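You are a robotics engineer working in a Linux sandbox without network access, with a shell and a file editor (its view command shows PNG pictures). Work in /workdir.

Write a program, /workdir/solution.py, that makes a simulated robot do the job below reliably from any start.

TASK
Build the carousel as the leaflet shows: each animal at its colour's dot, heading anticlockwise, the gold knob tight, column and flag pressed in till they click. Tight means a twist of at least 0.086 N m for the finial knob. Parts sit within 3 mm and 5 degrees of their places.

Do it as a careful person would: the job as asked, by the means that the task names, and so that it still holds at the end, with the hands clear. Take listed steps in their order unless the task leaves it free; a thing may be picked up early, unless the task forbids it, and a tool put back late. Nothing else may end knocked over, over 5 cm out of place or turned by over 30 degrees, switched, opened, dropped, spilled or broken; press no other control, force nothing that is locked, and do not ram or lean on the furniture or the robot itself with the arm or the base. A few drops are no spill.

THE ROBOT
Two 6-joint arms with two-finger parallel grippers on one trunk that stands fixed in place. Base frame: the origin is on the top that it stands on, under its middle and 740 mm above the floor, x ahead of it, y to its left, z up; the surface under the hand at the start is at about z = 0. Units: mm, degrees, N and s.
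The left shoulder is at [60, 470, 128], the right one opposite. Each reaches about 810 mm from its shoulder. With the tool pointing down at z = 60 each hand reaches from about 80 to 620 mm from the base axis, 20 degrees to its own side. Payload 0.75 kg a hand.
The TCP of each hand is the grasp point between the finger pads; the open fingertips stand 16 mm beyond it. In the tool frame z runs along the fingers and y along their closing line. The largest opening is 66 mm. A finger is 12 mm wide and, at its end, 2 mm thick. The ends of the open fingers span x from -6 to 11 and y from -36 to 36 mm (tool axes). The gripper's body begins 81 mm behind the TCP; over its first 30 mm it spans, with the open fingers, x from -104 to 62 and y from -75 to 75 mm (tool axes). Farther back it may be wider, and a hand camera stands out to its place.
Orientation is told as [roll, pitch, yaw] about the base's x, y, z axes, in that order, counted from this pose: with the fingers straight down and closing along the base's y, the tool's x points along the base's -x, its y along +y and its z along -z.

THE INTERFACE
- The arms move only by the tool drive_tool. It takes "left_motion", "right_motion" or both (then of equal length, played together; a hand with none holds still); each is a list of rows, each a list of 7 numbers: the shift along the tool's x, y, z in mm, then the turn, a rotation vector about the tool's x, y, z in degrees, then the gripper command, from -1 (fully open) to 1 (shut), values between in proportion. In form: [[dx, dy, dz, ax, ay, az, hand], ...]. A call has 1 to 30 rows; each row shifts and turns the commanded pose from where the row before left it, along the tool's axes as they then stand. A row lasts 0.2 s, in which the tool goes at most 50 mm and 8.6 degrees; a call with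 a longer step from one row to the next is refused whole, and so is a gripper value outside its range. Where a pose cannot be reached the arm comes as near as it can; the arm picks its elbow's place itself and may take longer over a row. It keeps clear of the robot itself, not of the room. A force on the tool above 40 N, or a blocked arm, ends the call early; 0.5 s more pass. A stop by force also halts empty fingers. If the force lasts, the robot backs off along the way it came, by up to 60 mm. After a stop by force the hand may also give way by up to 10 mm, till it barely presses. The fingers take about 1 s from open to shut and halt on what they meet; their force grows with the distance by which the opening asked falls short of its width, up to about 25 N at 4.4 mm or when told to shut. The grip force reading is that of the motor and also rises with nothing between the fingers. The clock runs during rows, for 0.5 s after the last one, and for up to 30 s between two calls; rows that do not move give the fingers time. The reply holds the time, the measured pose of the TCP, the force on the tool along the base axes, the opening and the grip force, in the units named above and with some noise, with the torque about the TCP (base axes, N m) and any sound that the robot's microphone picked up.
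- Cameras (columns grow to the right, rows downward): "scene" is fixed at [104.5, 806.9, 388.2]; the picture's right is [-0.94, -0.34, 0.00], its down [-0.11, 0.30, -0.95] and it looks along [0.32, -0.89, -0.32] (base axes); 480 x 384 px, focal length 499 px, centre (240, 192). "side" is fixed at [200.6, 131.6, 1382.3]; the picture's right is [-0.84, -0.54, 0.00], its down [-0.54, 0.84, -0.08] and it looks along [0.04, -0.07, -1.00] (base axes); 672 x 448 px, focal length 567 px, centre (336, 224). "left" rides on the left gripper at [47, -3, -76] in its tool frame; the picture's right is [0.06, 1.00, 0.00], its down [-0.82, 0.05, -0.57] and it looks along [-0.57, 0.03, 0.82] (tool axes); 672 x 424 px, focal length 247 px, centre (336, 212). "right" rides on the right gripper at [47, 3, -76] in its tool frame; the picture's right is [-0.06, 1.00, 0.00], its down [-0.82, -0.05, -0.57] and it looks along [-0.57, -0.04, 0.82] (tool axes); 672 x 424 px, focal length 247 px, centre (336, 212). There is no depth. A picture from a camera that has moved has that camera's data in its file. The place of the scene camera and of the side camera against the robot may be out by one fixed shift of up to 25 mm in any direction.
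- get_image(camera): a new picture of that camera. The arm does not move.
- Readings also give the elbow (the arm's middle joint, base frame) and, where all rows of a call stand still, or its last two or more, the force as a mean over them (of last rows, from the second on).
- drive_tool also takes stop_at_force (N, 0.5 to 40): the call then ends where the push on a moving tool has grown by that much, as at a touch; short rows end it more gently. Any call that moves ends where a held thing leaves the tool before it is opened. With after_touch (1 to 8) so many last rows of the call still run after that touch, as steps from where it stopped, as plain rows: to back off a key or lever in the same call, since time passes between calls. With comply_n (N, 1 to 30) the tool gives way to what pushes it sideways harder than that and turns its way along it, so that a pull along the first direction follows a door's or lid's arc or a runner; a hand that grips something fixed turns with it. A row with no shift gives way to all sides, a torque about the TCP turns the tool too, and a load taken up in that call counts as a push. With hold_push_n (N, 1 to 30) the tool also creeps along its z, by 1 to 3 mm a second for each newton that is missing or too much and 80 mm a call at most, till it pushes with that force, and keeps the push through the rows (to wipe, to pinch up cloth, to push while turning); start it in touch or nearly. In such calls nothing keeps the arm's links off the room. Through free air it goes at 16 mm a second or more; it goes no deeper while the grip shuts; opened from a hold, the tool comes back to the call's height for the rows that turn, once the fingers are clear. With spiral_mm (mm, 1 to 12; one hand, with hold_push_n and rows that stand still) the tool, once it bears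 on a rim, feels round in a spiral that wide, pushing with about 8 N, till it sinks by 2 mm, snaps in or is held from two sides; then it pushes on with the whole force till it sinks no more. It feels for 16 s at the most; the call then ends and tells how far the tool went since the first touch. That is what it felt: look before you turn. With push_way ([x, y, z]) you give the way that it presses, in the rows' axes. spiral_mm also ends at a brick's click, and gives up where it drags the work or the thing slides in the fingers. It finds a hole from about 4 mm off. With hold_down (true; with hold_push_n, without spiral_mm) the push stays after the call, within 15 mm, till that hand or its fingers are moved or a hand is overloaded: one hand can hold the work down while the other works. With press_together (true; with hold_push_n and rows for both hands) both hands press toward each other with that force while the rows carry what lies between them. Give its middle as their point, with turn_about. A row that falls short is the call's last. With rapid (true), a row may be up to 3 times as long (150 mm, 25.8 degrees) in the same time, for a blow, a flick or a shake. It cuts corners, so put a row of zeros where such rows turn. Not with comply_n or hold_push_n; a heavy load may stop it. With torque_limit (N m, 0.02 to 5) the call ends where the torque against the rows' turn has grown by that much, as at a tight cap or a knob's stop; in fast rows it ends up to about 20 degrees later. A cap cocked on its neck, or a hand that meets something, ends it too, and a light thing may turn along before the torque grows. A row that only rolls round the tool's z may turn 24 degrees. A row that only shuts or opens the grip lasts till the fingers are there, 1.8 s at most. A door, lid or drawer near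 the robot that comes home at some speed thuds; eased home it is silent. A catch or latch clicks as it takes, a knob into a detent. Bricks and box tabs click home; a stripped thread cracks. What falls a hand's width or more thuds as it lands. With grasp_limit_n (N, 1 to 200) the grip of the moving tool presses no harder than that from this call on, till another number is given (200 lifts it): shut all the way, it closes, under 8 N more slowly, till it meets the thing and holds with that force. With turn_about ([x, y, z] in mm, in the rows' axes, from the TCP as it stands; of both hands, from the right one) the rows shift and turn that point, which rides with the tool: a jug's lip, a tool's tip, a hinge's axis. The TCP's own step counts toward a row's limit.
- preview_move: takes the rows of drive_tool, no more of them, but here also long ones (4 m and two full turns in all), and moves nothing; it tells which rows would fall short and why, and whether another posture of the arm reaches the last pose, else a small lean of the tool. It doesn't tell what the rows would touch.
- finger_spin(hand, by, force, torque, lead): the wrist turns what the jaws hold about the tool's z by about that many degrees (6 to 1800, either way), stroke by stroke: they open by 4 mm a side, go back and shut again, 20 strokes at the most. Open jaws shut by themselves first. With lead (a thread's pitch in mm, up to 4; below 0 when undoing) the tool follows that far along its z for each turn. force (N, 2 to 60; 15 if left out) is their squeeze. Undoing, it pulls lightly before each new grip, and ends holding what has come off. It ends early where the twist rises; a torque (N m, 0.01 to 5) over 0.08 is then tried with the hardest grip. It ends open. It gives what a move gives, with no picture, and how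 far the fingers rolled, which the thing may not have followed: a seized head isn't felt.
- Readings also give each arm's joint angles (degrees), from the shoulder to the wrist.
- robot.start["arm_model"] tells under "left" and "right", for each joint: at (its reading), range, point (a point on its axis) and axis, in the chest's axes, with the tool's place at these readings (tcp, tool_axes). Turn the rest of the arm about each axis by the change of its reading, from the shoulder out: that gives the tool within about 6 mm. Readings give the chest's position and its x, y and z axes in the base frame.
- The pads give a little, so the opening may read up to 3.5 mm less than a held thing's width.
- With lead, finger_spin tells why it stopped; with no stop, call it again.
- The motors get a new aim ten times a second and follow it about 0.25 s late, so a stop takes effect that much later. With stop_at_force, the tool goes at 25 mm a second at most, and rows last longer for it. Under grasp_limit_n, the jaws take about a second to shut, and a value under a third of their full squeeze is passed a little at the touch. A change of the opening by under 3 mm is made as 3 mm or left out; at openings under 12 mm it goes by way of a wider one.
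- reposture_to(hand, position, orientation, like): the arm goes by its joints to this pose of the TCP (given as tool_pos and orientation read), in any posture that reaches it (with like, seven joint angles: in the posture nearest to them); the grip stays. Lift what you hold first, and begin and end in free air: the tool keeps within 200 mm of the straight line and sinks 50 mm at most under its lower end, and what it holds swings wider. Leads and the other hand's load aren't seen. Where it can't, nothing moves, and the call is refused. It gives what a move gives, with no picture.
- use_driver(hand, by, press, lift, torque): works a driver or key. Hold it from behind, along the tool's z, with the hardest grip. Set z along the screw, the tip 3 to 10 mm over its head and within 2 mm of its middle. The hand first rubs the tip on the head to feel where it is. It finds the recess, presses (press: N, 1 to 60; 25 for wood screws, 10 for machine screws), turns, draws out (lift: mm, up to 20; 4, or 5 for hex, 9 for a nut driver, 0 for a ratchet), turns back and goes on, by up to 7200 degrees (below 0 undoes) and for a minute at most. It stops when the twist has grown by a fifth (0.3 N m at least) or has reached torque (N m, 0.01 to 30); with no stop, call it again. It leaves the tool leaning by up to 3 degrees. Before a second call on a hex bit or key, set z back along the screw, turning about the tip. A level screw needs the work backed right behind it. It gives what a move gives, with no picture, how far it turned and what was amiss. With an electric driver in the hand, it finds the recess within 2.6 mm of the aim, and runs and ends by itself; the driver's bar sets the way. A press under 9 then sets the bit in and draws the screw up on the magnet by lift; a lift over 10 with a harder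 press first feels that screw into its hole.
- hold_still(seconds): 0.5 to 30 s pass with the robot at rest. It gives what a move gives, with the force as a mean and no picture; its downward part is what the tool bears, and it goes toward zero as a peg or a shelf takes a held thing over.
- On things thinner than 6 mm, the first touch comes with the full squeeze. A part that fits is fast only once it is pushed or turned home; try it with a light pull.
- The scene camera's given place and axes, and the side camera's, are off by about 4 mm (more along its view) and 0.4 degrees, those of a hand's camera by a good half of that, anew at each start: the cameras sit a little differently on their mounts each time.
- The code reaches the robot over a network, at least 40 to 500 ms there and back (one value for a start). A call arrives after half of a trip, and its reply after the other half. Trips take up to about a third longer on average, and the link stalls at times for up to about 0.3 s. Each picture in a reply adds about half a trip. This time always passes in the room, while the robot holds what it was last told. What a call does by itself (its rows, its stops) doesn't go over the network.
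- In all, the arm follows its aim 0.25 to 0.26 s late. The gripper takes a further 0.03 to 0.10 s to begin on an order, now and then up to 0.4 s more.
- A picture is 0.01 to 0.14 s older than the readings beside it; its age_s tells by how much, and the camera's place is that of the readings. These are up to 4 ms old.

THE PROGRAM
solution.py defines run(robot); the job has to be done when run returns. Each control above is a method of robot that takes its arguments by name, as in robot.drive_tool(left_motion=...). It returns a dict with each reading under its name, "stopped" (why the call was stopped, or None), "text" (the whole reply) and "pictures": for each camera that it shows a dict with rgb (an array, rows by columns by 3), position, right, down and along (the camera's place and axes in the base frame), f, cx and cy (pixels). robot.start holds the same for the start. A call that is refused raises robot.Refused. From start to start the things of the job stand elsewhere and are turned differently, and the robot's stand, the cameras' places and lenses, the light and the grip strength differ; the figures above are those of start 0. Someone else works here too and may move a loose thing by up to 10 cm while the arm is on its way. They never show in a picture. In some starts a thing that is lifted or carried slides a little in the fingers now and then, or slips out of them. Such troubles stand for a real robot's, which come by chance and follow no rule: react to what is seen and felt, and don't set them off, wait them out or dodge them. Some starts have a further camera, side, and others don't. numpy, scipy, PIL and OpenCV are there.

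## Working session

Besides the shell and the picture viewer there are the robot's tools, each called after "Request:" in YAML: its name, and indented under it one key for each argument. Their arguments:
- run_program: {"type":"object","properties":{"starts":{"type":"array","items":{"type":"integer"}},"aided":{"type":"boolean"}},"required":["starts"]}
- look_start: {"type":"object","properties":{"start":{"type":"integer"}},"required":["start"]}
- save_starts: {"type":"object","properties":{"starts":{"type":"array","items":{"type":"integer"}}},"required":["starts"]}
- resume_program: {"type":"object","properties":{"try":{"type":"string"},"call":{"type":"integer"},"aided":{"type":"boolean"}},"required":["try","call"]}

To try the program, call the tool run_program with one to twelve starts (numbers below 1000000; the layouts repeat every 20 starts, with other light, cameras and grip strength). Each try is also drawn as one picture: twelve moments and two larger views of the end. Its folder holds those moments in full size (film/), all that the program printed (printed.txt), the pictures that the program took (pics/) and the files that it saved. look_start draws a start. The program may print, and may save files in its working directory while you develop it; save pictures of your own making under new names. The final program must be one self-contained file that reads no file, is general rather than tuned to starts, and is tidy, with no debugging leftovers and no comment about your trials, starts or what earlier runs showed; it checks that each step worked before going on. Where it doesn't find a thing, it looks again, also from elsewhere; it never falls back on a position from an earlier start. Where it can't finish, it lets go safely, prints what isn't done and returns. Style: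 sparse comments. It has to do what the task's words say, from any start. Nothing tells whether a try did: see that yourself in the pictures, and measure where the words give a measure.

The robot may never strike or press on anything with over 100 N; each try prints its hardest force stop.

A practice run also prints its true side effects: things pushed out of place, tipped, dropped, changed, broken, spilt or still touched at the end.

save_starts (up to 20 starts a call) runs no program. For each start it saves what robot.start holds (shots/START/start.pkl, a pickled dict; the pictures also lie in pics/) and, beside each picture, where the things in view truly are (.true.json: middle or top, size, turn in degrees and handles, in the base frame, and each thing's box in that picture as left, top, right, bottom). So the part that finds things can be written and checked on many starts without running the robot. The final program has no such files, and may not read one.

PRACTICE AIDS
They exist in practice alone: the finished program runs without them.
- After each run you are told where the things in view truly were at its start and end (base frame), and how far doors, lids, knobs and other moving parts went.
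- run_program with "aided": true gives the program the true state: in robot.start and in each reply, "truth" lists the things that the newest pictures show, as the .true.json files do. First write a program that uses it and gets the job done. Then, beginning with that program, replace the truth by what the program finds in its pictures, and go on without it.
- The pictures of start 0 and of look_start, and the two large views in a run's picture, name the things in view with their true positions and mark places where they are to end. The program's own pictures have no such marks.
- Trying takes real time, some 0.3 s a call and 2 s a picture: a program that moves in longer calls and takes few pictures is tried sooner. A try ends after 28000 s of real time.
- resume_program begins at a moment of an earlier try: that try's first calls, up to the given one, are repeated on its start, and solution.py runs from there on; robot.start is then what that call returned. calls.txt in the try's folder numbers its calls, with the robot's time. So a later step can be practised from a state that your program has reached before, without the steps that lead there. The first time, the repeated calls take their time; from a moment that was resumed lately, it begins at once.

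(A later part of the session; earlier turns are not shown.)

```bash
cd /workdir; ls; ls dev; md5sum solution.py dev/v7/solution_022.py; wc -l solution.py dev/v7/solution_022.py; tail -30 /tmp/mock/1_0/out.txt
```

```text
dev
pics
runs
shots
solution.py
start0
big.py
brief.sh
build.py
chk.py
cl.py
cpl.py
cy.py
d1.py
d2.py
d3.py
devlog.py
ed.py
el.py
ev.py
explore_base.py
fc.py
fd.py
fitdbg.py
g1.py
g2.py
g3.py
g4.py
geom.py
head.py
ins.py
k1.py
k2.py
k3.py
k4.py
k5.py
k6.py
k7.py
k8.py
k9.py
kin.py
kin1.py
kin2.py
kit.py
kit_v1.py
kn.py
lag.py
lag2.py
main.py
mock.py
mont.py
motion.py
motion_v1.py
off.py
ov.py
p1.py
pc.py
pg.py
pl.py
pl1.py
pl2.py
pl3.py
plan.py
refine.py
rend.py
sc.py
sight.py
sight_v1.py
task.py
tr2.py
tru.py
v2
v3
v4
v5
v6
v7
vis0.py
world.py
world_v1.py
x1.py
x10.py
x11.py
x12.py
x13.py
x2.py
x3.py
x4.py
x5.py
x6.py
x7.py
x8.py
x9.py
xm.py
z1.py
z2.py
z3.py
zoom.py
30f02138ea7ea555817e5464267a7666  solution.py
27b87e1421a725feda3621f779892530  dev/v7/solution_022.py
  2507 solution.py
  2346 dev/v7/solution_022.py
  4853 total
   nudge -102.2 twist 0.22 [0. 0. 0.] 20.37503060410716
   nudge -100.7 twist 0.22 [0. 0. 0.] 20.37503060410716
   nudge -99.2 twist 0.22 [0. 0. 0.] 20.37503060410716
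   misfit [-0.09 -0.15 -5.96] [-0.   -0.01  0.  ]
   misfit [-0.08 -0.11 -5.98] [-0.01 -0.   -0.  ]
RESULT knob True troubles 1 t=794
== checkpoint 440 done knob t=794
plan flag right fetch True [321.86  46.86 182.29] lean 30 t=794
     see #444 r flag True 123 0.85 [-0.02  0.02  0.01] [ 0.01 -0.    0.  ] chi 0 
     see #446 r flag True 138 0.85 [-0.    0.01  0.01] [ 0. -0.  0.] chi 0 
   miss [ 0.   -0.01 -0.01]
   opening 2.830118757169683
     see #451 r flag True 58 0.85 [0.01 0.06 0.13] [ 0.02 -0.02 -0.  ] chi 0 
plan flag right held True [321.85  46.86 182.29] lean 30 t=814
FORCED drop flag right [323.58 -33.26 271.86] t=820
MOCK LET GO flag -249.43465588540877 32.05300211747431
MOCK fell flag [396.49 -75.3    7.72] tilt 90
TROUBLE the flag slipped out
RECOVER flag t=823
     see #457 r plinth True 121 0.85 [ 0.09  0.23 -0.  ] [-0.   0.   3.9] chi 279 gain 1.00
     spot #457 flag True [375.99 -63.56   8.54] yaw -120 tilt 90 [] 0.0s
     see #459 r plinth True 83 0.85 [-0.05 -0.06  0.  ] [-0.    0.    0.03] chi 0 
     see #459 r flag True 63 0.85 [-0.05 -0.03  0.05] [0.01 0.01 0.  ] chi 0 
RECOVERED flag True [375.93 -63.61   8.58] yaw -120 tilt 90 t=831
plan flag right fetch False [118.2  -39.56   7.72] lean 15 t=831
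     see #462 r flag True 124 0.85 [ 0.02 -0.01  0.03] [ 0.01 -0.    0.  ] chi 0 
     see #464 r flag True 129 0.85 [-0.    0.    0.02] [-0.    0.01  0.  ] chi 0 
   miss [-0.01  0.   -0.  ]
   opening 13.844074073741528
     see #469 r flag True 115 0.85 [0.01 0.03 0.05] [ 0.   -0.    0.06] chi 0 
```

```bash
cd /workdir/dev; cat build.py; cat x13.py 2>/dev/null | head -150
```

```text
"python3 build.py dev | final | files... : joins the modules into ../solution.py"
import sys,re,ast,collections
def body(f):
    s=open(f).read()
    return re.sub(r'^from (geom|kin|kit|world|motion|sight|plan|task|devlog) import \*\n+','',s,flags=re.M).strip('\n')
base='geom kin kit world motion sight plan task'.split(); a=sys.argv[1:]; final=a[0]=='final'
files=base+['main'] if final else base+['devlog',(a+['xm'])[1]] if a[0]=='dev' else a
s='\n\n\n'.join(body(f+'.py') for f in files)+'\n'
if final:
    s=open('head.py').read()+''.join(l for l in s.splitlines(True) if not (l.strip().startswith(('say(','checkpoint(')) or l.rstrip().endswith('# dbg')))
    tree=ast.parse(s); used=collections.Counter(re.findall(r'[A-Za-z_]\w*',s))
    print('used once:',[w for n in ast.walk(tree) for w in ([n.name] if isinstance(n,(ast.FunctionDef,ast.ClassDef)) else [n.id] if isinstance(n,ast.Name) and isinstance(n.ctx,ast.Store) else [n.attr] if isinstance(n,ast.Attribute) and isinstance(n.ctx,ast.Store) else []) if used[w]==1])
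    for fn in ast.walk(tree):
        if isinstance(fn,ast.FunctionDef):
            N=[n for n in ast.walk(fn) if isinstance(n,ast.Name)]; idle=({n.id for n in N if isinstance(n.ctx,ast.Store)}|{x.arg for x in fn.args.args})-{n.id for n in N if isinstance(n.ctx,ast.Load)}-{'_','self'}
            if idle: print('idle in',fn.name,idle)
    print('long:',[i+1 for i,l in enumerate(s.splitlines()) if len(l)>120],'lines',s.count('\n'),'leftovers',re.findall(r'say\(|truth|checkpoint|dbg',s))
open(a[1] if final and len(a)>1 else '../solution.py','w').write(s)
from devlog import *
FORCE={}
_follow=Hand.follow
def follow(self,path,*a,**k):
    p=self.held
    if p and len(path)>9 and FORCE.get(p.name,0)>0 and getattr(self,'travelling',0):
        FORCE[p.name]-=1; n=int(len(path)*self.rig.lab.uniform(.1,.6))+1
        _follow(self,path[:n],rest=0); say('FORCED drop',p.name,self.name,p.middle,'t=%.0f'%self.rig.time)
        self.open(self.opening+14); self.drive([],2); self.shut()
        say('FORCED drop failed')
        return _follow(self,path[n:],*a,**k)
    return _follow(self,path,*a,**k)
Hand.follow=follow
_travel=Hand.travel
def travel(self,*a,**k):
    self.travelling=1
    try: return _travel(self,*a,**k)
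    finally: self.travelling=0
Hand.travel=travel
_recover=recover
def recover(rig,part):
    say('RECOVER',part.name,'t=%.0f'%rig.time)
    try: _recover(rig,part)
    finally: say('RECOVERED',part.name,part.found,part.middle,'yaw %.0f tilt %.0f'%(yaw_of(part.T),tilt_of(part.T)),'t=%.0f'%rig.time); truth(rig,part.name)
def some(rig,part):
    troubles=0
    for _ in range(40):
        if part.done or troubles>6 or part.kind is CANOPY and part.built: break
        troubles+=not attempt(advance,rig,part)
    say('RESULT',part.name,part.built,'troubles',troubles,'t=%.0f'%rig.time); checkpoint(rig,'done '+part.name)
    for h in rig.hands:
        if h.held: attempt(put_aside,rig,h)
    return part.built
def run(robot):
    try:
        L=layout_of(robot); rig=Rig(robot); rig.lab=np.random.default_rng(L); lay_out(rig)
        if any(attempt(survey,rig) for _ in range(3)):
            checkpoint(rig,'survey'); parts=in_order(rig)
            if L%2:
                FORCE.update(canopy=1,knob=1,flag=1,column=L%4==1)
                all(some(rig,p) for p in parts[:1]+parts[9:10]) and (some(rig,parts[10]) and some(rig,parts[11]))
            else:
                FORCE.update(tiger=1,turtle=1,tapir=1,elephant=1,pole=2)
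                for p in parts[1:7]: some(rig,p)
        finish_up(rig); say('END t=%.0f'%rig.time)
    except Exception:
        import traceback; say('CRASH',traceback.format_exc()); print('CRASH')
    finally: finish()
```

```bash
ps aux | grep -E "python" | grep -v grep | head; cd /workdir/dev; wc -l geom.py kin.py kit.py world.py motion.py sight.py plan.py task.py main.py; cat task.py
```

```text
agent    12565  0.0  0.0   7696  3304 ?        S    06:00   0:00 timeout 420 python3 mock.py 1
   253 geom.py
    45 kin.py
   188 kit.py
   365 world.py
   401 motion.py
   207 sight.py
   134 plan.py
   779 task.py
     8 main.py
  2380 total
from plan import *


# ---------------------------------------------------------------- finding the parts

SWEEP = ((10, 55, 0, 0), (45, 55, 0, 0), (-25, 60, -60, -50), (25, 70, -80, 40), (-5, 45, 20, -90), (55, 50, -30, 60))


def lose(part):
    part.put(part.T, LYING)
    part.found, part.missed, part.built, part.squared, part.views = False, True, False, False, 0


def doubt(rig, part):
    """Where a part that can't leave the carousel isn't in its place, the carousel itself has to be found anew."""
    if part.captive:
        rig.plinth.found = False
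    else:
        lose(part)


def sweep(rig, hand, parts, centre, fallen=False):
    """Looks at a region from one side after another till each of these parts has shown twice."""
    park(rig.other(hand))
    decoys = []
    for turn, down, x, y in SWEEP:
        unsure = [part for part in parts if not part.found or part.views < 2]
        if not unsure:
            break
        target, focus = centre + [x, y * hand.side, 0], unsure[0] if fallen and unsure[0].found else None
        if focus:
            target = focus.middle
        elif all(part.found for part in unsure):
            target = np.mean([part.T[:3, 3] for part in unsure], 0)
        if not overlook(hand, target, turn, down, 220 if focus else 300, 20):
            continue
        view = rig.view(hand)
        see(rig, view, rig.plinth)
        for part in [part for part in rig.parts if part.found and not part.built]:
            seen = see(rig, view, part)
            part.views += bool(seen)
            if part in unsure and (seen is False or seen is None and part is focus):
                decoys += [part.middle] * (part is focus)
                lose(part)
        for part in parts:
            if not part.found:
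                seek(rig, view, part, centre, fallen, decoys)


def seek(rig, view, part, centre, fallen, decoys):
    rests = [part.kind.standing()] + [part.kind.lying()] * (fallen and bool(part.kind.falls))
    regions = [(way, centre * [1, 1, 0] + 2 * UP, 180) for way in rests]
    if fallen and part.T[2, 3] > 12:
        regions += [(rests[0], part.T[:3, 3], 20)]
    if fallen and norm(rig.plinth.T[:2, 3] - centre[:2]) < 240:
        regions += [(way, rig.plinth.T[:3, 3] + DECK * UP, 75) for way in rests]
    if spot(rig, view, part, regions, FALLEN if fallen else MOVED, decoys=decoys):
        away = np.r_[unit((part.middle - view.node.T[:3, 3]) * [1, 1, fallen]), 0, 0, 0]
        rig.belief.loosen(part, np.outer(away, away) * 7 ** 2)
        part.play, part.views = LYING if fallen else STANDING, 1


def find_carousel(rig):
    """Goes by the plinth, or by the canopy once that hides it."""
    plinth, flat = rig.plinth, spread([40, 40, 0.3], [0.1, 0.1, 20])
    mark = rig.canopy if rig.canopy.built else plinth
    known, above_table = plinth.T, UP * mark.T[2, 3]
    for y, hand in itertools.product((0, 120, -120), [hand for hand in rig.hands if not hand.held]):
        centre = known[:3, 3] + [0, y, 0] + above_table
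        park(rig.other(hand))
        if not overlook(hand, centre, 0, 65 - 20 * (mark is not plinth), 320):
            continue
        view = rig.view(hand)
        if spot(rig, view, mark, [(mark.kind.standing(), centre, 170)], flat, 0.55):
            if mark is plinth:
                rig.votes = np.zeros(4)
                orient(rig, view, plinth)
            else:
                T, seat = mark.T, min(mark.seats, key=lambda seat: abs(yaw_of(inv(mark.T) @ known @ seat)))
                plinth.put(T @ inv(seat), STANDING)
                mark.put(T, SEATED, plinth)
            plinth.play = spread([2.5, 2.5, 0.05], [0.03, 0.03, 2])
            return
    raise Trouble('the plinth is not in sight')


def calibrate(rig, hand):
    """Views of the plinth from all round tell the arm's errors."""
    park(rig.other(hand))
    for turn, down, far in ((0, 65, 290), (45, 50, 280), (-40, 50, 280), (10, 35, 300), (-15, 80, 270)):
        if overlook(hand, rig.plinth.middle, turn, down, far):
            view = rig.view(hand)
            if see(rig, view, rig.plinth):
                orient(rig, view, rig.plinth)
            else:
                find_carousel(rig)


def survey(rig):
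    find_carousel(rig)
    for hand in rig.hands:
        calibrate(rig, hand)
        sweep(rig, hand, [part for part in rig.parts if part.side == hand.side], np.array([300, 270 * hand.side, 0]))
    for hand, y in itertools.product(rig.hands, (130, 380, 270)):
        missing = [part for part in rig.parts if part.views < 2]
        if missing:
            sweep(rig, hand, missing, np.array([280, y * hand.side, 0]))
    if not all(part.found for part in rig.parts):
        raise Trouble('not all parts are in sight')
    clouds = np.vstack([apply(part.T, part.kind.cloud) for part in rig.parts])
    rig.stock, rig.back = clouds[:, :2], max(400, clouds[:, 0].max(), rig.plinth.T[0, 3] + 90) + 15
    rig.floor = TRAY_FLOOR


def recover(rig, part):
    """Finds a part that isn't where it was, and checks on its neighbours."""
    last = part.middle * [1, 1, 0]
    near = [part] + [p for p in rig.parts if p is not part and not p.built and norm(p.middle[:2] - last[:2]) < 200]
    for p in near:
        p.views = min(p.views, 1)
    places = sorted(itertools.product((150, 340), (-420, -210, 0, 210, 420), [0]), key=lambda p: norm(p - last))
    for centre in [last, last] + places:
        centre = np.clip(centre, [150, -450, 0], [400, 450, 0])
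        hand = min(rig.hands, key=lambda hand: norm(hand.chain.shoulder - centre))
        sweep(rig, hand, near, centre, True)
        near = [part]
        if part.found and part.views > 1:
            return
    raise Trouble(f'the {part.name} is not in sight')


# ---------------------------------------------------------------- taking and leaving

def take(rig, hand, part, grip):
    planned, far, wide = part.T, standoff(part.kind, grip), grip.width + TAKING

    def grasp():
        return (part.T if part.kind.period else turned_like(part.T, planned)) @ grip.T

    reach(hand, behind(grasp(), far), wide)
    for back in (far, 20):
        hand.line(behind(grasp(), back), step=8)
        if see(rig, rig.view(hand), part) is False:
            lose(part)
        if not part.found or apart(grasp(), planned @ grip.T, 25, 25) > 1:
            hand.line(behind(hand.T, far + 15 - back))
            raise Trouble(f'the {part.name} is not where it was')
    T = grasp()
    for _ in range(3):
        hand.settle(behind(T, 12), within=0.8, tries=3)
        hand.line(T, step=5)
        hand.settle(T, within=0.8, height=0.8, tries=2)
        say('   miss', hand.miss(T))
        if norm(hand.miss(T)) < 2.2:
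            break
    hand.shut()
    say('   opening', hand.opening)
    if not max(2, grip.width - 5) < hand.opening < grip.width + 3:
        hand.open(wide)
        hand.line(behind(hand.T, far), free=False)
        lose(part)
        raise Trouble(f'the {part.name} is not between the fingers')
    part.home = part.T if part.home is None else part.home
    part.pieces, part.squared, part.balks = part.kind.pieces, False, 0
    part.put(hand.T @ inv(grip.T), GRIPPED, hand.frame, UP * 8)
    hand.held, hand.grip = part, grip
    hand.slack.forget(0.3)


def fetch(rig, hand, part, grip):
    take(rig, hand, part, grip)
    hand.rise(LIFT, 6)
    see(rig, rig.view(hand), part)


def lower(hand, part, goal, height, mouth, step=1.2, point=0.0):
    """Lowers a part in straight steps, steering a point of its axis, to a height over the goal; False if blocked."""
    out = unit((goal[:3, 3] - hand.chain.shoulder) * [1, 1, 0])
    across, calm, pushed, pauses, last = np.cross(UP, out), 2.0, 0.0, 5, None
    while True:
        z, miss = part.T[2, 3], apply(goal, UP * point) - apply(part.T, UP * point)
        over, sideways, down = z - goal[2, 3] - mouth, miss @ across, step
        say('   . %5.1f r%5.1f t%5.1f F %.1f' % (over, miss @ out, sideways, hand.force[2]))
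        if over + mouth < height + 0.4:
            return True
        if over > 1.5:
            calm = np.clip(hand.force[2], calm, 6)
        if hand.force[2] > calm + 3 or pushed > (16 if over > 1.5 else 8):
            return False
        if 0.5 < over < 3 and norm(miss[:2]) > 0.8 and pauses:
            down, pauses = 0.3, pauses - 1
        steer = (out * np.clip(0.3 * miss @ out, -0.45, 0.45)
                 + across * np.clip(0.6 * sideways + 0.5 * (sideways - (last or sideways)), -1.2, 1.2))
        if not hand.drive([pose(steer - UP * down) @ hand.command]):
            return False
        sunk, last = z - part.T[2, 3], sideways
        pushed = 0 if sunk > 0.6 * step else pushed + down - sunk


def release(hand, part):
    hand.bear()
    hand.held = None
    part.put(part.T, LYING)
    hand.open(hand.grip.width + LEAVING)
    hand.slack.forget(0.3)
    hand.line(behind(hand.T, standoff(part.kind, hand.grip)), step=6, free=False)


def set_down(rig, hand, part, goal):
    mouth = 2 if part.kind.stands or tilt_of(goal) > 45 else part.kind.depth + 4
    reach(hand, above(goal, mouth + 23) @ inv(part.local))
    rig.belief.loosen(part, 0.3 * part.play)
    watch(rig, part, [hand])
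    goal = goal if part.kind.period else turned_like(goal, part.T)
    hand.line(above(goal, mouth + 7) @ inv(part.local), step=4)
    lower(hand, part, goal, -5, mouth, step=1.5)
    release(hand, part)
    part.put(pose([*(part.T - goal)[:2, 3], 0]) @ goal, LYING if tilt_of(goal) > 45 else STANDING)
    part.views = 2
    if see(rig, rig.view(hand), part) is False:
        lose(part)


# ---------------------------------------------------------------- mounting

LIGHT, FIRM = 6, 34
THREAD, DRAG = 6.0, 1.0


def vantage(rig, hand, part, goal):
    """Takes the other hand to where its camera tells most about the held part's foot over its goal."""
    other, kind, rng, space = rig.other(hand), part.kind, rig.rng, Space(rig.other(hand))
    seated, foot = goal @ inv(part.local), part.T[:3, 3]
    skin = box_points(hand_boxes(hand.opening + LEAVING), 25)
    stations = [seated, behind(seated, standoff(kind, hand.grip))]
    space.add_partner([apply(T, skin) for T in stations] + [apply(part.T, kind.cloud)])
    known = np.linalg.inv(rig.belief.doubt(part, rig.plinth) + spread(0.3, 0.3))
    target, options = foot - UP * 0.3 * (foot[2] - DECK), []
    for way in rng.uniform([-80, 12, 110, -15, -130], [80, 55, 250, 20, 130], (2500, 5)):
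        T = aim(other, target, bearing(other, target) + way[0], *way[1:])
        if other.room(T) > 4 and space.gap(T, WIDEST) > 14:
            view, blur = Prospect(rig.lens[other.name], T @ other.camera.local), 0
            for thing, least in ((part, spread(30, 30)), (part.landmarks[-1], spread(3, 1))):
                others = rig.screens(thing, other) + [(other.boxes(WIDEST), T)]
                blur = blur + np.linalg.inv(foresee(view, thing, others, foot) + np.linalg.inv(least))
            left = np.diag(np.linalg.inv(known + np.linalg.inv(blur))) @ [1, 1, 0.3, 400, 400, 200]
            options.append((left * (1 + abs(way[4]) / 600), T))
            if len(options) == 70:
                break
    return any(other.travel(T, WIDEST, 12) for _, T in sorted(options, key=lambda option: option[0])[:6])


def watch(rig, part, hands):
    """Brings the estimates up to date; tells whether the carousel showed, and for each hand whether the part did."""
    views = [rig.view(hand) for hand in hands]

    def shows(thing, carriers=()):
        return [see(rig, view, thing, carriers, views) for view in views]

    base = any(shows(rig.plinth))
    marks = [any(shows(mark, [] if base else [rig.plinth])) for mark in part.landmarks[1:] if mark.built]
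    seen = shows(part)
    if hands[-1].held is part and not any(seen) and False in seen:
        k = seen.index(False)
        seen[k] = see_slid(rig, views[k], part)
    return base or any(marks), seen


def confirm(rig, part, hands):
    steady, seen = watch(rig, part, hands)
    if not steady:
        rig.plinth.found = False
        raise Trouble('the carousel is not where it was')
    return seen


def aimed(rig, part, seat):
    """The seat in the base frame; where any turn will do, with the part's present one."""
    goal = rig.plinth.T @ seat
    return turned_like(goal, part.T) if part.spins else goal


def misfit(rig, part, seat):
    """How far the part's foot is beside and over its seat, and by how many degrees it is askew."""
    d = between(aimed(rig, part, seat), part.T)
    say('   misfit', d[:3], np.degrees(d[3:]))
    return norm(d[:2]), d[2], np.degrees(norm(d[3:]))


def square_up(rig, hand, column):
    """Holds the column aslant before the other hand's camera, to find how its peg is turned."""
    other, marks = rig.other(hand), []
    park(other)
    foot, space = np.array([290, 50 * hand.side, 190]), Space(hand)
    slant = rz(bearing(other, foot)) @ rot([0, np.radians(45), 0])
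    poses = [pose(foot, slant @ rz(spin)) @ inv(column.local) for spin in range(0, 360, 15)]
    poses = [T for T in poses if hand.room(T) > 5 and space.gap(T, hand.opening) > 12]
    if not poses or not hand.travel(min(poses, key=lambda T: norm(hand.joints_for(T) - hand.q))):
        raise Trouble('no way to show the column')
    see(rig, rig.view(hand), column)
    for turn in (-25, 25, 0, -40, 40):
        if len(marks) < 3 and overlook(other, apply(column.T, UP * PEG), turn, 10, 140):
            view = rig.view(other)
            if see(rig, view, column):
                nominal = turned_like(column.T, hand.T @ inv(hand.grip.T))
                marks.append(peg_marks(view, nominal))
                view.log['nominal'] = nominal  # dbg
                say('   peg', turn, PEG_TURNS[marks[-1].argmax()], '%.2f %.2f' % (marks[-1].max(), marks[-1].min()))
    if not marks or np.max(marks) < 0.4:
        raise Trouble('the peg of the column does not show')
    column.local = inv(hand.T) @ turned_like(column.T, nominal @ pose(R=rz(PEG_TURNS[np.sum(marks, 0).argmax()])))
    column.squared = True


def hover(rig, hand, part, seat, height, least):
    """The tool pose that holds the part that high over its seat; it has to leave the least gap to all else."""
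    T = above(aimed(rig, part, seat), height) @ inv(part.local)
    say('   hover room %.1f gap %.1f' % (hand.room(T), Space(hand, [part], alone=True).gap(T, hand.opening)))
    if hand.room(T) < -6 or Space(hand, [part], alone=True).gap(T, hand.opening) < least:
< truncated lines 333-423 >
...          work_in(hand, part, goal, 5.0 if part.clicks else 2.5, *steps)
        checkpoint(rig, 'in ' + part.name)
        if rig.clicks == clicks:
            press(rig, hand, part, goal, FIRM if part.clicks else LIGHT)
        part.fast |= part.clicks and rig.clicks > clicks
        if not (part.clicks and part.fast):
            check_depth(rig, hand, part, seat, hands)
    except Trouble:
        if hand.held:
            part.squared, part.balks = False, part.balks + 1
            withdraw(rig, hand, part, seat)
        raise
    release(hand, part)
    count_in(rig, part, seat)
    if not (any(watch(rig, part, hands)[1]) and is_seated(rig, part, seat) or part.clicks and part.fast):
        lose(part)
        raise Trouble(f'the {part.name} does not sit in its place')
    if kind is CANOPY:
        part.fast = is_true(rig, part)


def check_depth(rig, hand, part, seat, hands):
    hand.bear()
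    rig.belief.loosen(part, part.play)
    rig.belief.loosen(rig.plinth, 0.2 * rig.plinth.play)
    watch(rig, part, hands)
    beside, over, askew = misfit(rig, part, seat)
    if beside > 5 or over > 3.5 or askew > 8:
        raise Trouble(f'the {part.name} does not go home')


def count_in(rig, part, seat):
    play = SEATED * (0.1 if part.clicks and part.fast else 1) + spread(0, [0, 0, 2.5 * (part.kind is CANOPY)])
    part.put(aimed(rig, part, seat), play, rig.plinth)
    part.built = bool(norm((seat - part.seats[0])[:2, 3]) < 5)
    part.seat = seat if part.built else None


def is_seated(rig, part, seat):
    beside, over, askew = misfit(rig, part, seat)
    if part.kind is KNOB:
        over -= np.clip(over, -THREAD, 0)
    return np.hypot(beside, over) < 2.8 and askew < (7.5 if part.kind is CANOPY else 4.5)


def skew_of(canopy):
    """The canopy has play to turn in, and the poles lean as it does."""
    say('   canopy turned %.1f' % wrap(yaw_of(inv(canopy.seat) @ canopy.local), 90))
    return wrap(yaw_of(inv(canopy.seat) @ canopy.local), 90)


def is_true(rig, canopy):
    return abs(skew_of(canopy)) < 3.6 if rig.knob.fast else abs(skew_of(canopy) - DRAG) < 2.2


def press_home(rig, part):
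    """Takes a part that is in its seat but hasn't clicked, and presses it again."""
    _, hand, grip, _ = Planner(rig, part).moves([part.T], [(0, part.T)], True)[0]
    if not hand:
        raise Trouble(f'neither hand can press the {part.name}')
    clicks, goal = rig.clicks, part.T
    take(rig, hand, part, grip)
    try:
        press(rig, hand, part, turned_like(goal, part.T), FIRM)
    finally:
        part.fast = rig.clicks > clicks
        release(hand, part)
        count_in(rig, part, part.seat)
    if not part.fast:
        raise Trouble(f'the {part.name} does not click')


# ---------------------------------------------------------------- screwing

PITCH, STROKE, TIGHT = 2.0, 270.0, 0.16
NECK, BASE, HUB = 17.0, 7.0, 33.0


class Spinner:
    """A hand that stands as upright as it can over a round part, to grip it with the fingertips that far up."""
    PAD = 13.0

    def __init__(self, rig, part, tips, roll):
        self.rig, self.part, self.tips, self.roll = rig, part, tips, roll
        self.clear = tips + 10
        hands = sorted(rig.hands, key=lambda hand: norm(hand.chain.shoulder - part.middle))
        for self.lean, self.hand in itertools.product(range(16), hands):
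            if self.hand.room(self.perch(tips)) > 16 - self.lean / 3 and self.hand.room(self.perch(self.clear)) > 4:
                break
        else:
            raise Trouble(f'neither hand can stand over the {part.name}')
        say('stance', part.name, self.hand.name, self.lean)
        reach(self.hand, behind(self.perch(tips, 10), 35), 46)
        self.look()
        self.hand.line(self.perch(self.clear), step=6)

    def perch(self, tips, lean=0):
        point = apply(self.part.T, UP * (tips + 16 - self.PAD))
        T = leaning(point, bearing(self.hand, point), self.lean + lean)
        return behind(T, self.PAD) @ pose(R=rz(self.roll))

    def look(self):
        return any(confirm(self.rig, self.rig.knob, [self.hand]))

    def grip(self, force):
        """Shuts the fingers on the part, and tells how wide it is there."""
        hand = self.hand
        hand.roll(self.roll - np.degrees(hand.q[5]), 8)
        self.look()
        for _ in range(3):
            hand.line(self.perch(self.tips + 7), step=4)
            lower(hand, hand, self.perch(self.tips), 0.5, 0, point=self.PAD)
            hand.bear()
            if abs(hand.miss(self.perch(self.tips))[2]) < 3.5:
                break
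        hand.shut(force)
        say('   opening', hand.opening, 'z %.1f' % (hand.T[2, 3] - self.perch(self.tips)[2, 3]))
        return hand.opening

    def let_go(self):
        self.hand.bear()
        self.hand.open(46)
        self.hand.line(self.perch(self.clear) @ pose(R=rz(np.degrees(self.hand.q[5]) - self.roll)), step=4)
        self.rig.belief.loosen(self.rig.plinth, 0.3 * self.rig.plinth.play)


def slacken(rig, knob):
    spinner = Spinner(rig, knob, NECK, 45.0)
    try:
        spinner.grip(200)
        spinner.hand.roll(-90, 5, PITCH)
    finally:
        knob.fast = False
        spinner.let_go()
    rig.belief.loosen(rig.canopy, rig.canopy.play)
    spinner.look()


def true_up(rig, canopy):
    """Turns the canopy to a little past its place, as the knob will drag it back."""
    if rig.knob.fast:
        slacken(rig, rig.knob)
    spinner = Spinner(rig, canopy, HUB, 0.0)
    try:
        if abs(spinner.grip(16) - 32.5) > 3.5:
            raise Trouble('the canopy is not between the fingers')
        spinner.hand.roll(1.2 * (skew_of(canopy) - DRAG), 1.5, rest=2, torque_limit=0.2)
    finally:
        spinner.let_go()
    rig.belief.loosen(canopy, canopy.play)
    spinner.look()
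    truth(rig, 'canopy'); truth(rig, 'plinth')  # dbg
    canopy.fast = is_true(rig, canopy)
    if not canopy.fast:
        raise Trouble('the canopy is still turned')


def twist_up(hand):
    """Turns on slowly with the hardest grip, and tells the twist that the knob bears.

    The readings are noisy and have the wrist's friction in them, so tight is set well above what the task asks.
    """
    twists = []
    for _ in range(7):
        hand.roll(1.5, 1.5, rest=2, grasp_limit_n=200)
        twists.append(hand.twist)
        say('   nudge %.1f twist %.2f' % (np.degrees(hand.q[5]), hand.twist), hand.force, hand.opening)
        if len(twists) > 3 and not 0.08 < np.mean(twists[-4:]) < TIGHT:
            break
    return np.mean(twists[-4:])


def stroke(hand):
    """Turns the gripped knob as far as the wrist, the grip or the thread goes, and tells the twist at the end."""
    hand.bear(3)
    for _ in range(16):
        left = STROKE / 2 - np.degrees(hand.q[5])
        if left < 3 or hand.opening < 17:
            break
        free = hand.roll(min(left, 30), 5, PITCH, torque_limit=0.1, grasp_limit_n=16)
        say('   roll', free, '%.0f twist %.2f z %.1f' % (np.degrees(hand.q[5]), hand.twist, hand.T[2, 3]), hand.force, hand.opening)
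        if hand.opening >= 17 and (not free or hand.twist > 0.11):
            twist = twist_up(hand)
            if twist > 0.08:
                return twist
    return 0.0


def tighten(rig, knob):
    """Runs the knob down by its neck, well clear of the canopy, and takes it by its base where that grip slips."""
    spinner, jams, misses = Spinner(rig, knob, NECK, -STROKE / 2), 0, 0
    for _ in range(12):
        try:
            gripped = 17 < spinner.grip(16) < 33
            twist = stroke(spinner.hand) if gripped else 0.0
            turned = np.degrees(spinner.hand.q[5]) + STROKE / 2
        finally:
            spinner.let_go()
        over = misfit(rig, knob, knob.seat)[1] - PITCH * turned / 360
        knob.put(above(aimed(rig, knob, knob.seat), np.clip(over, -THREAD, 0)), SEATED, rig.plinth)
        if spinner.look() and turned > 90:
            knob.captive = rig.canopy.captive = True
        truth(rig, 'knob'); truth(rig, 'plinth'); truth(rig, 'canopy')  # dbg
        down = misfit(rig, knob, knob.seat)[1] < 2.5 - THREAD
        jams, misses = jams + (twist >= TIGHT), (misses + 1) * (not gripped)
        knob.fast = twist >= TIGHT and (down or jams > 2)
        if knob.fast:
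            return
        if misses > 2:
            doubt(rig, knob)
            raise Trouble('the knob is not between the fingers')
        spinner.tips = BASE if misses or down and (twist or over < -THREAD - 1) else NECK
    raise Trouble('the knob does not get tight')


# ---------------------------------------------------------------- the job

class Part(Thing):
    """It goes to any turn of its seat that looks the same; bite is the depth that tells that it has entered."""

    def __init__(self, rig, name, kind, side, seat, landmarks=(), period=None, clicks=False, bite=4.5):
        super().__init__(rig.belief, name, kind)
        self.period = kind.period if period is None else period
        self.side, self.clicks, self.bite, self.fast = side, clicks, bite, not clicks and kind is not KNOB
        self.seats = [seat @ pose(R=rz(yaw)) for yaw in range(0, 360, self.period or 15)]
        self.landmarks, self.views = [rig.plinth, *landmarks], 0
        self.seat, self.home, self.squared, self.captive, self.balks = None, None, False, False, 0
        rig.things.append(self)
        rig.parts.append(self)

    @property
    def spins(self):
        """Its turn doesn't matter, or isn't known."""
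        return not self.period or self.kind is COLUMN and not self.squared

    @property
    def done(self):
        return self.built and self.fast


def lay_out(rig):
    """The parts in the leaflet's order."""
    rig.plinth = Thing(rig.belief, 'plinth', PLINTH)
    rig.plinth.local, rig.plinth.built = pose([290, 20, 0]), True
    rig.things.append(rig.plinth)
    shoulder = DECK - PEG + SHOULDER
    column = Part(rig, 'column', COLUMN, -1, pose(UP * (DECK - PEG)), period=90, clicks=True)
    for k, (name, kind) in enumerate(ANIMALS.items()):
        Part(rig, name, kind, 1, pose([*polar(55, 90 * k), DECK - kind.depth], rz(90 * k + 90)))
    for k in range(4):
        Part(rig, 'pole', POLE, 1, pose([*polar(75, 90 * k + 45), DECK - POLE.depth]))
    canopy = rig.canopy = Part(rig, 'canopy', CANOPY, -1, pose(UP * shoulder), [column])
    knob = rig.knob = Part(rig, 'knob', KNOB, -1, pose(UP * (shoulder + HUB_TOP + THREAD)), [column, canopy], bite=4.0)
    Part(rig, 'flag', FLAG, -1, pose(UP * (shoulder + HUB_TOP + KNOB_TOP - FLAG.depth)), [canopy, knob],
         period=0, clicks=True, bite=3.5)


def in_order(rig):
    """Within a step of the leaflet, the place farthest from the left arm comes first."""
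    def near(seats):
        return -norm((rig.plinth.T @ seats[0])[:3, 3] - rig.left.chain.shoulder)

    animals = sorted(rig.parts[1:5], key=lambda animal: near(animal.seats))
    poles = sorted(rig.parts[5:9], key=lambda pole: norm(pole.middle - rig.right.chain.shoulder))
    for pole, seats in zip(poles, sorted([pole.seats for pole in poles], key=near)):
        pole.seats = seats
    return rig.parts[:1] + animals + poles + rig.parts[9:]


def advance(rig, part):
    """Does the next thing that the part needs."""
    if not rig.plinth.found:
        return find_carousel(rig)
    if not part.found:
        return recover(rig, part)
    if part.built:
        return {CANOPY: true_up, KNOB: tighten}.get(part.kind, press_home)(rig, part)
    held = any(hand.held is part for hand in rig.hands)
    if not held and part.seat is not None and is_seated(rig, part, part.seat):
        return count_in(rig, part, part.seat)
    seats = [rig.plinth.T @ seat for seat in part.seats]
    if part.spins:
        seats = [seats[0] @ pose(R=rz(yaw)) for yaw in range(0, 360, 15)]
    regrip = held and part.balks > 2
    part.balks *= not regrip
    hand, grip, goal, final = Planner(rig, part).next_move(None if held else part.T, seats, regrip)
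    say('plan', part.name, hand.name, 'held' if held else 'fetch', final, goal[:3, 3], 'lean %.0f' % (180 - tilt_of(goal @ grip.T)), 't=%.0f' % rig.time)
    if not held:
        fetch(rig, hand, part, grip)
    elif final:
        mount(rig, hand, part, goal)
    else:
        set_down(rig, hand, part, goal)


def attempt(step, *arguments):
    """Tells whether a step went through."""
    try:
        step(*arguments)
    except Exception as trouble:
        print('trouble:', trouble)
        say('TROUBLE', trouble if isinstance(trouble, Trouble) else 'CRASH ' + __import__('traceback').format_exc())
        return False
    return True


def build(rig, parts):
    """Goes through the parts in turn; False where one can't be got into its place."""
    for part in parts:
        troubles = 0
        for _ in range(70):
            if part.done or troubles > 17:
                break
            troubles += not attempt(advance, rig, part)
        if not part.built:
            return False
        checkpoint(rig, 'done ' + part.name)
    return True


def inspect(rig, parts):
    """Looks at the carousel from four sides; a part that isn't in its seat counts as lost."""
    shown = {part: [] for part in parts if part.built}
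    for hand in rig.hands:
        park(rig.other(hand))
        for turn in (-30, 30):
            if overlook(hand, rig.plinth.T[:3, 3] + 90 * UP, turn, 30, 250):
                view = rig.view(hand)
                if not see(rig, view, rig.plinth):
                    find_carousel(rig)
                    continue
                for part, record in shown.items():
                    record.append(see(rig, view, part))
    for part, record in shown.items():
        say('inspect', part.name, record)
        if not is_seated(rig, part, part.seat) if any(record) else record.count(False) > 2:
            doubt(rig, part)
        if part.kind is CANOPY and part.built:
            part.fast = is_true(rig, part)


def put_aside(rig, hand):
    part = hand.held
    planner = Planner(rig, part)
    goal = planner.moves([None], [(0, rest) for rest in planner.rests(True)], False)[0][3]
    if goal is None or not attempt(set_down, rig, hand, part, goal) and hand.held:
        lower(hand, part, above(part.T, -part.T[2, 3] - 10), 0, 0, step=3)
        release(hand, part)


def assemble(rig):
    if not any(attempt(survey, rig) for _ in range(3)):
        return
    checkpoint(rig, 'survey')
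    parts = in_order(rig)
    if build(rig, parts[:9]):
        attempt(inspect, rig, parts[1:9])
        if build(rig, parts[1:11]):
            attempt(inspect, rig, parts[9:11])
            build(rig, parts[9:])


def finish_up(rig):
    for hand in rig.hands:
        if hand.held:
            attempt(put_aside, rig, hand)
    for hand in rig.hands:
        any(attempt(park, hand) for _ in range(3))
    undone = [part.name + (' (in place, but not fast)' if part.built else '') for part in rig.parts if not part.done]
    print('not done: ' + ', '.join(undone) if undone else 'the carousel is built')
```

```bash
cd /workdir; pkill -f mock.py; head -c 300 solution.py; grep -c FORCED solution.py
```

```text
import functools
import itertools

import cv2
import numpy as np
from scipy.sparse.csgraph import dijkstra
from scipy.spatial import ConvexHull, cKDTree
from scipy.spatial.transform import Rotation

UP = np.array([0.0, 0.0, 1.0])
DOWN_POSE = np.diag([-1.0, 1.0, -1.0])


# ---------------------------2
```

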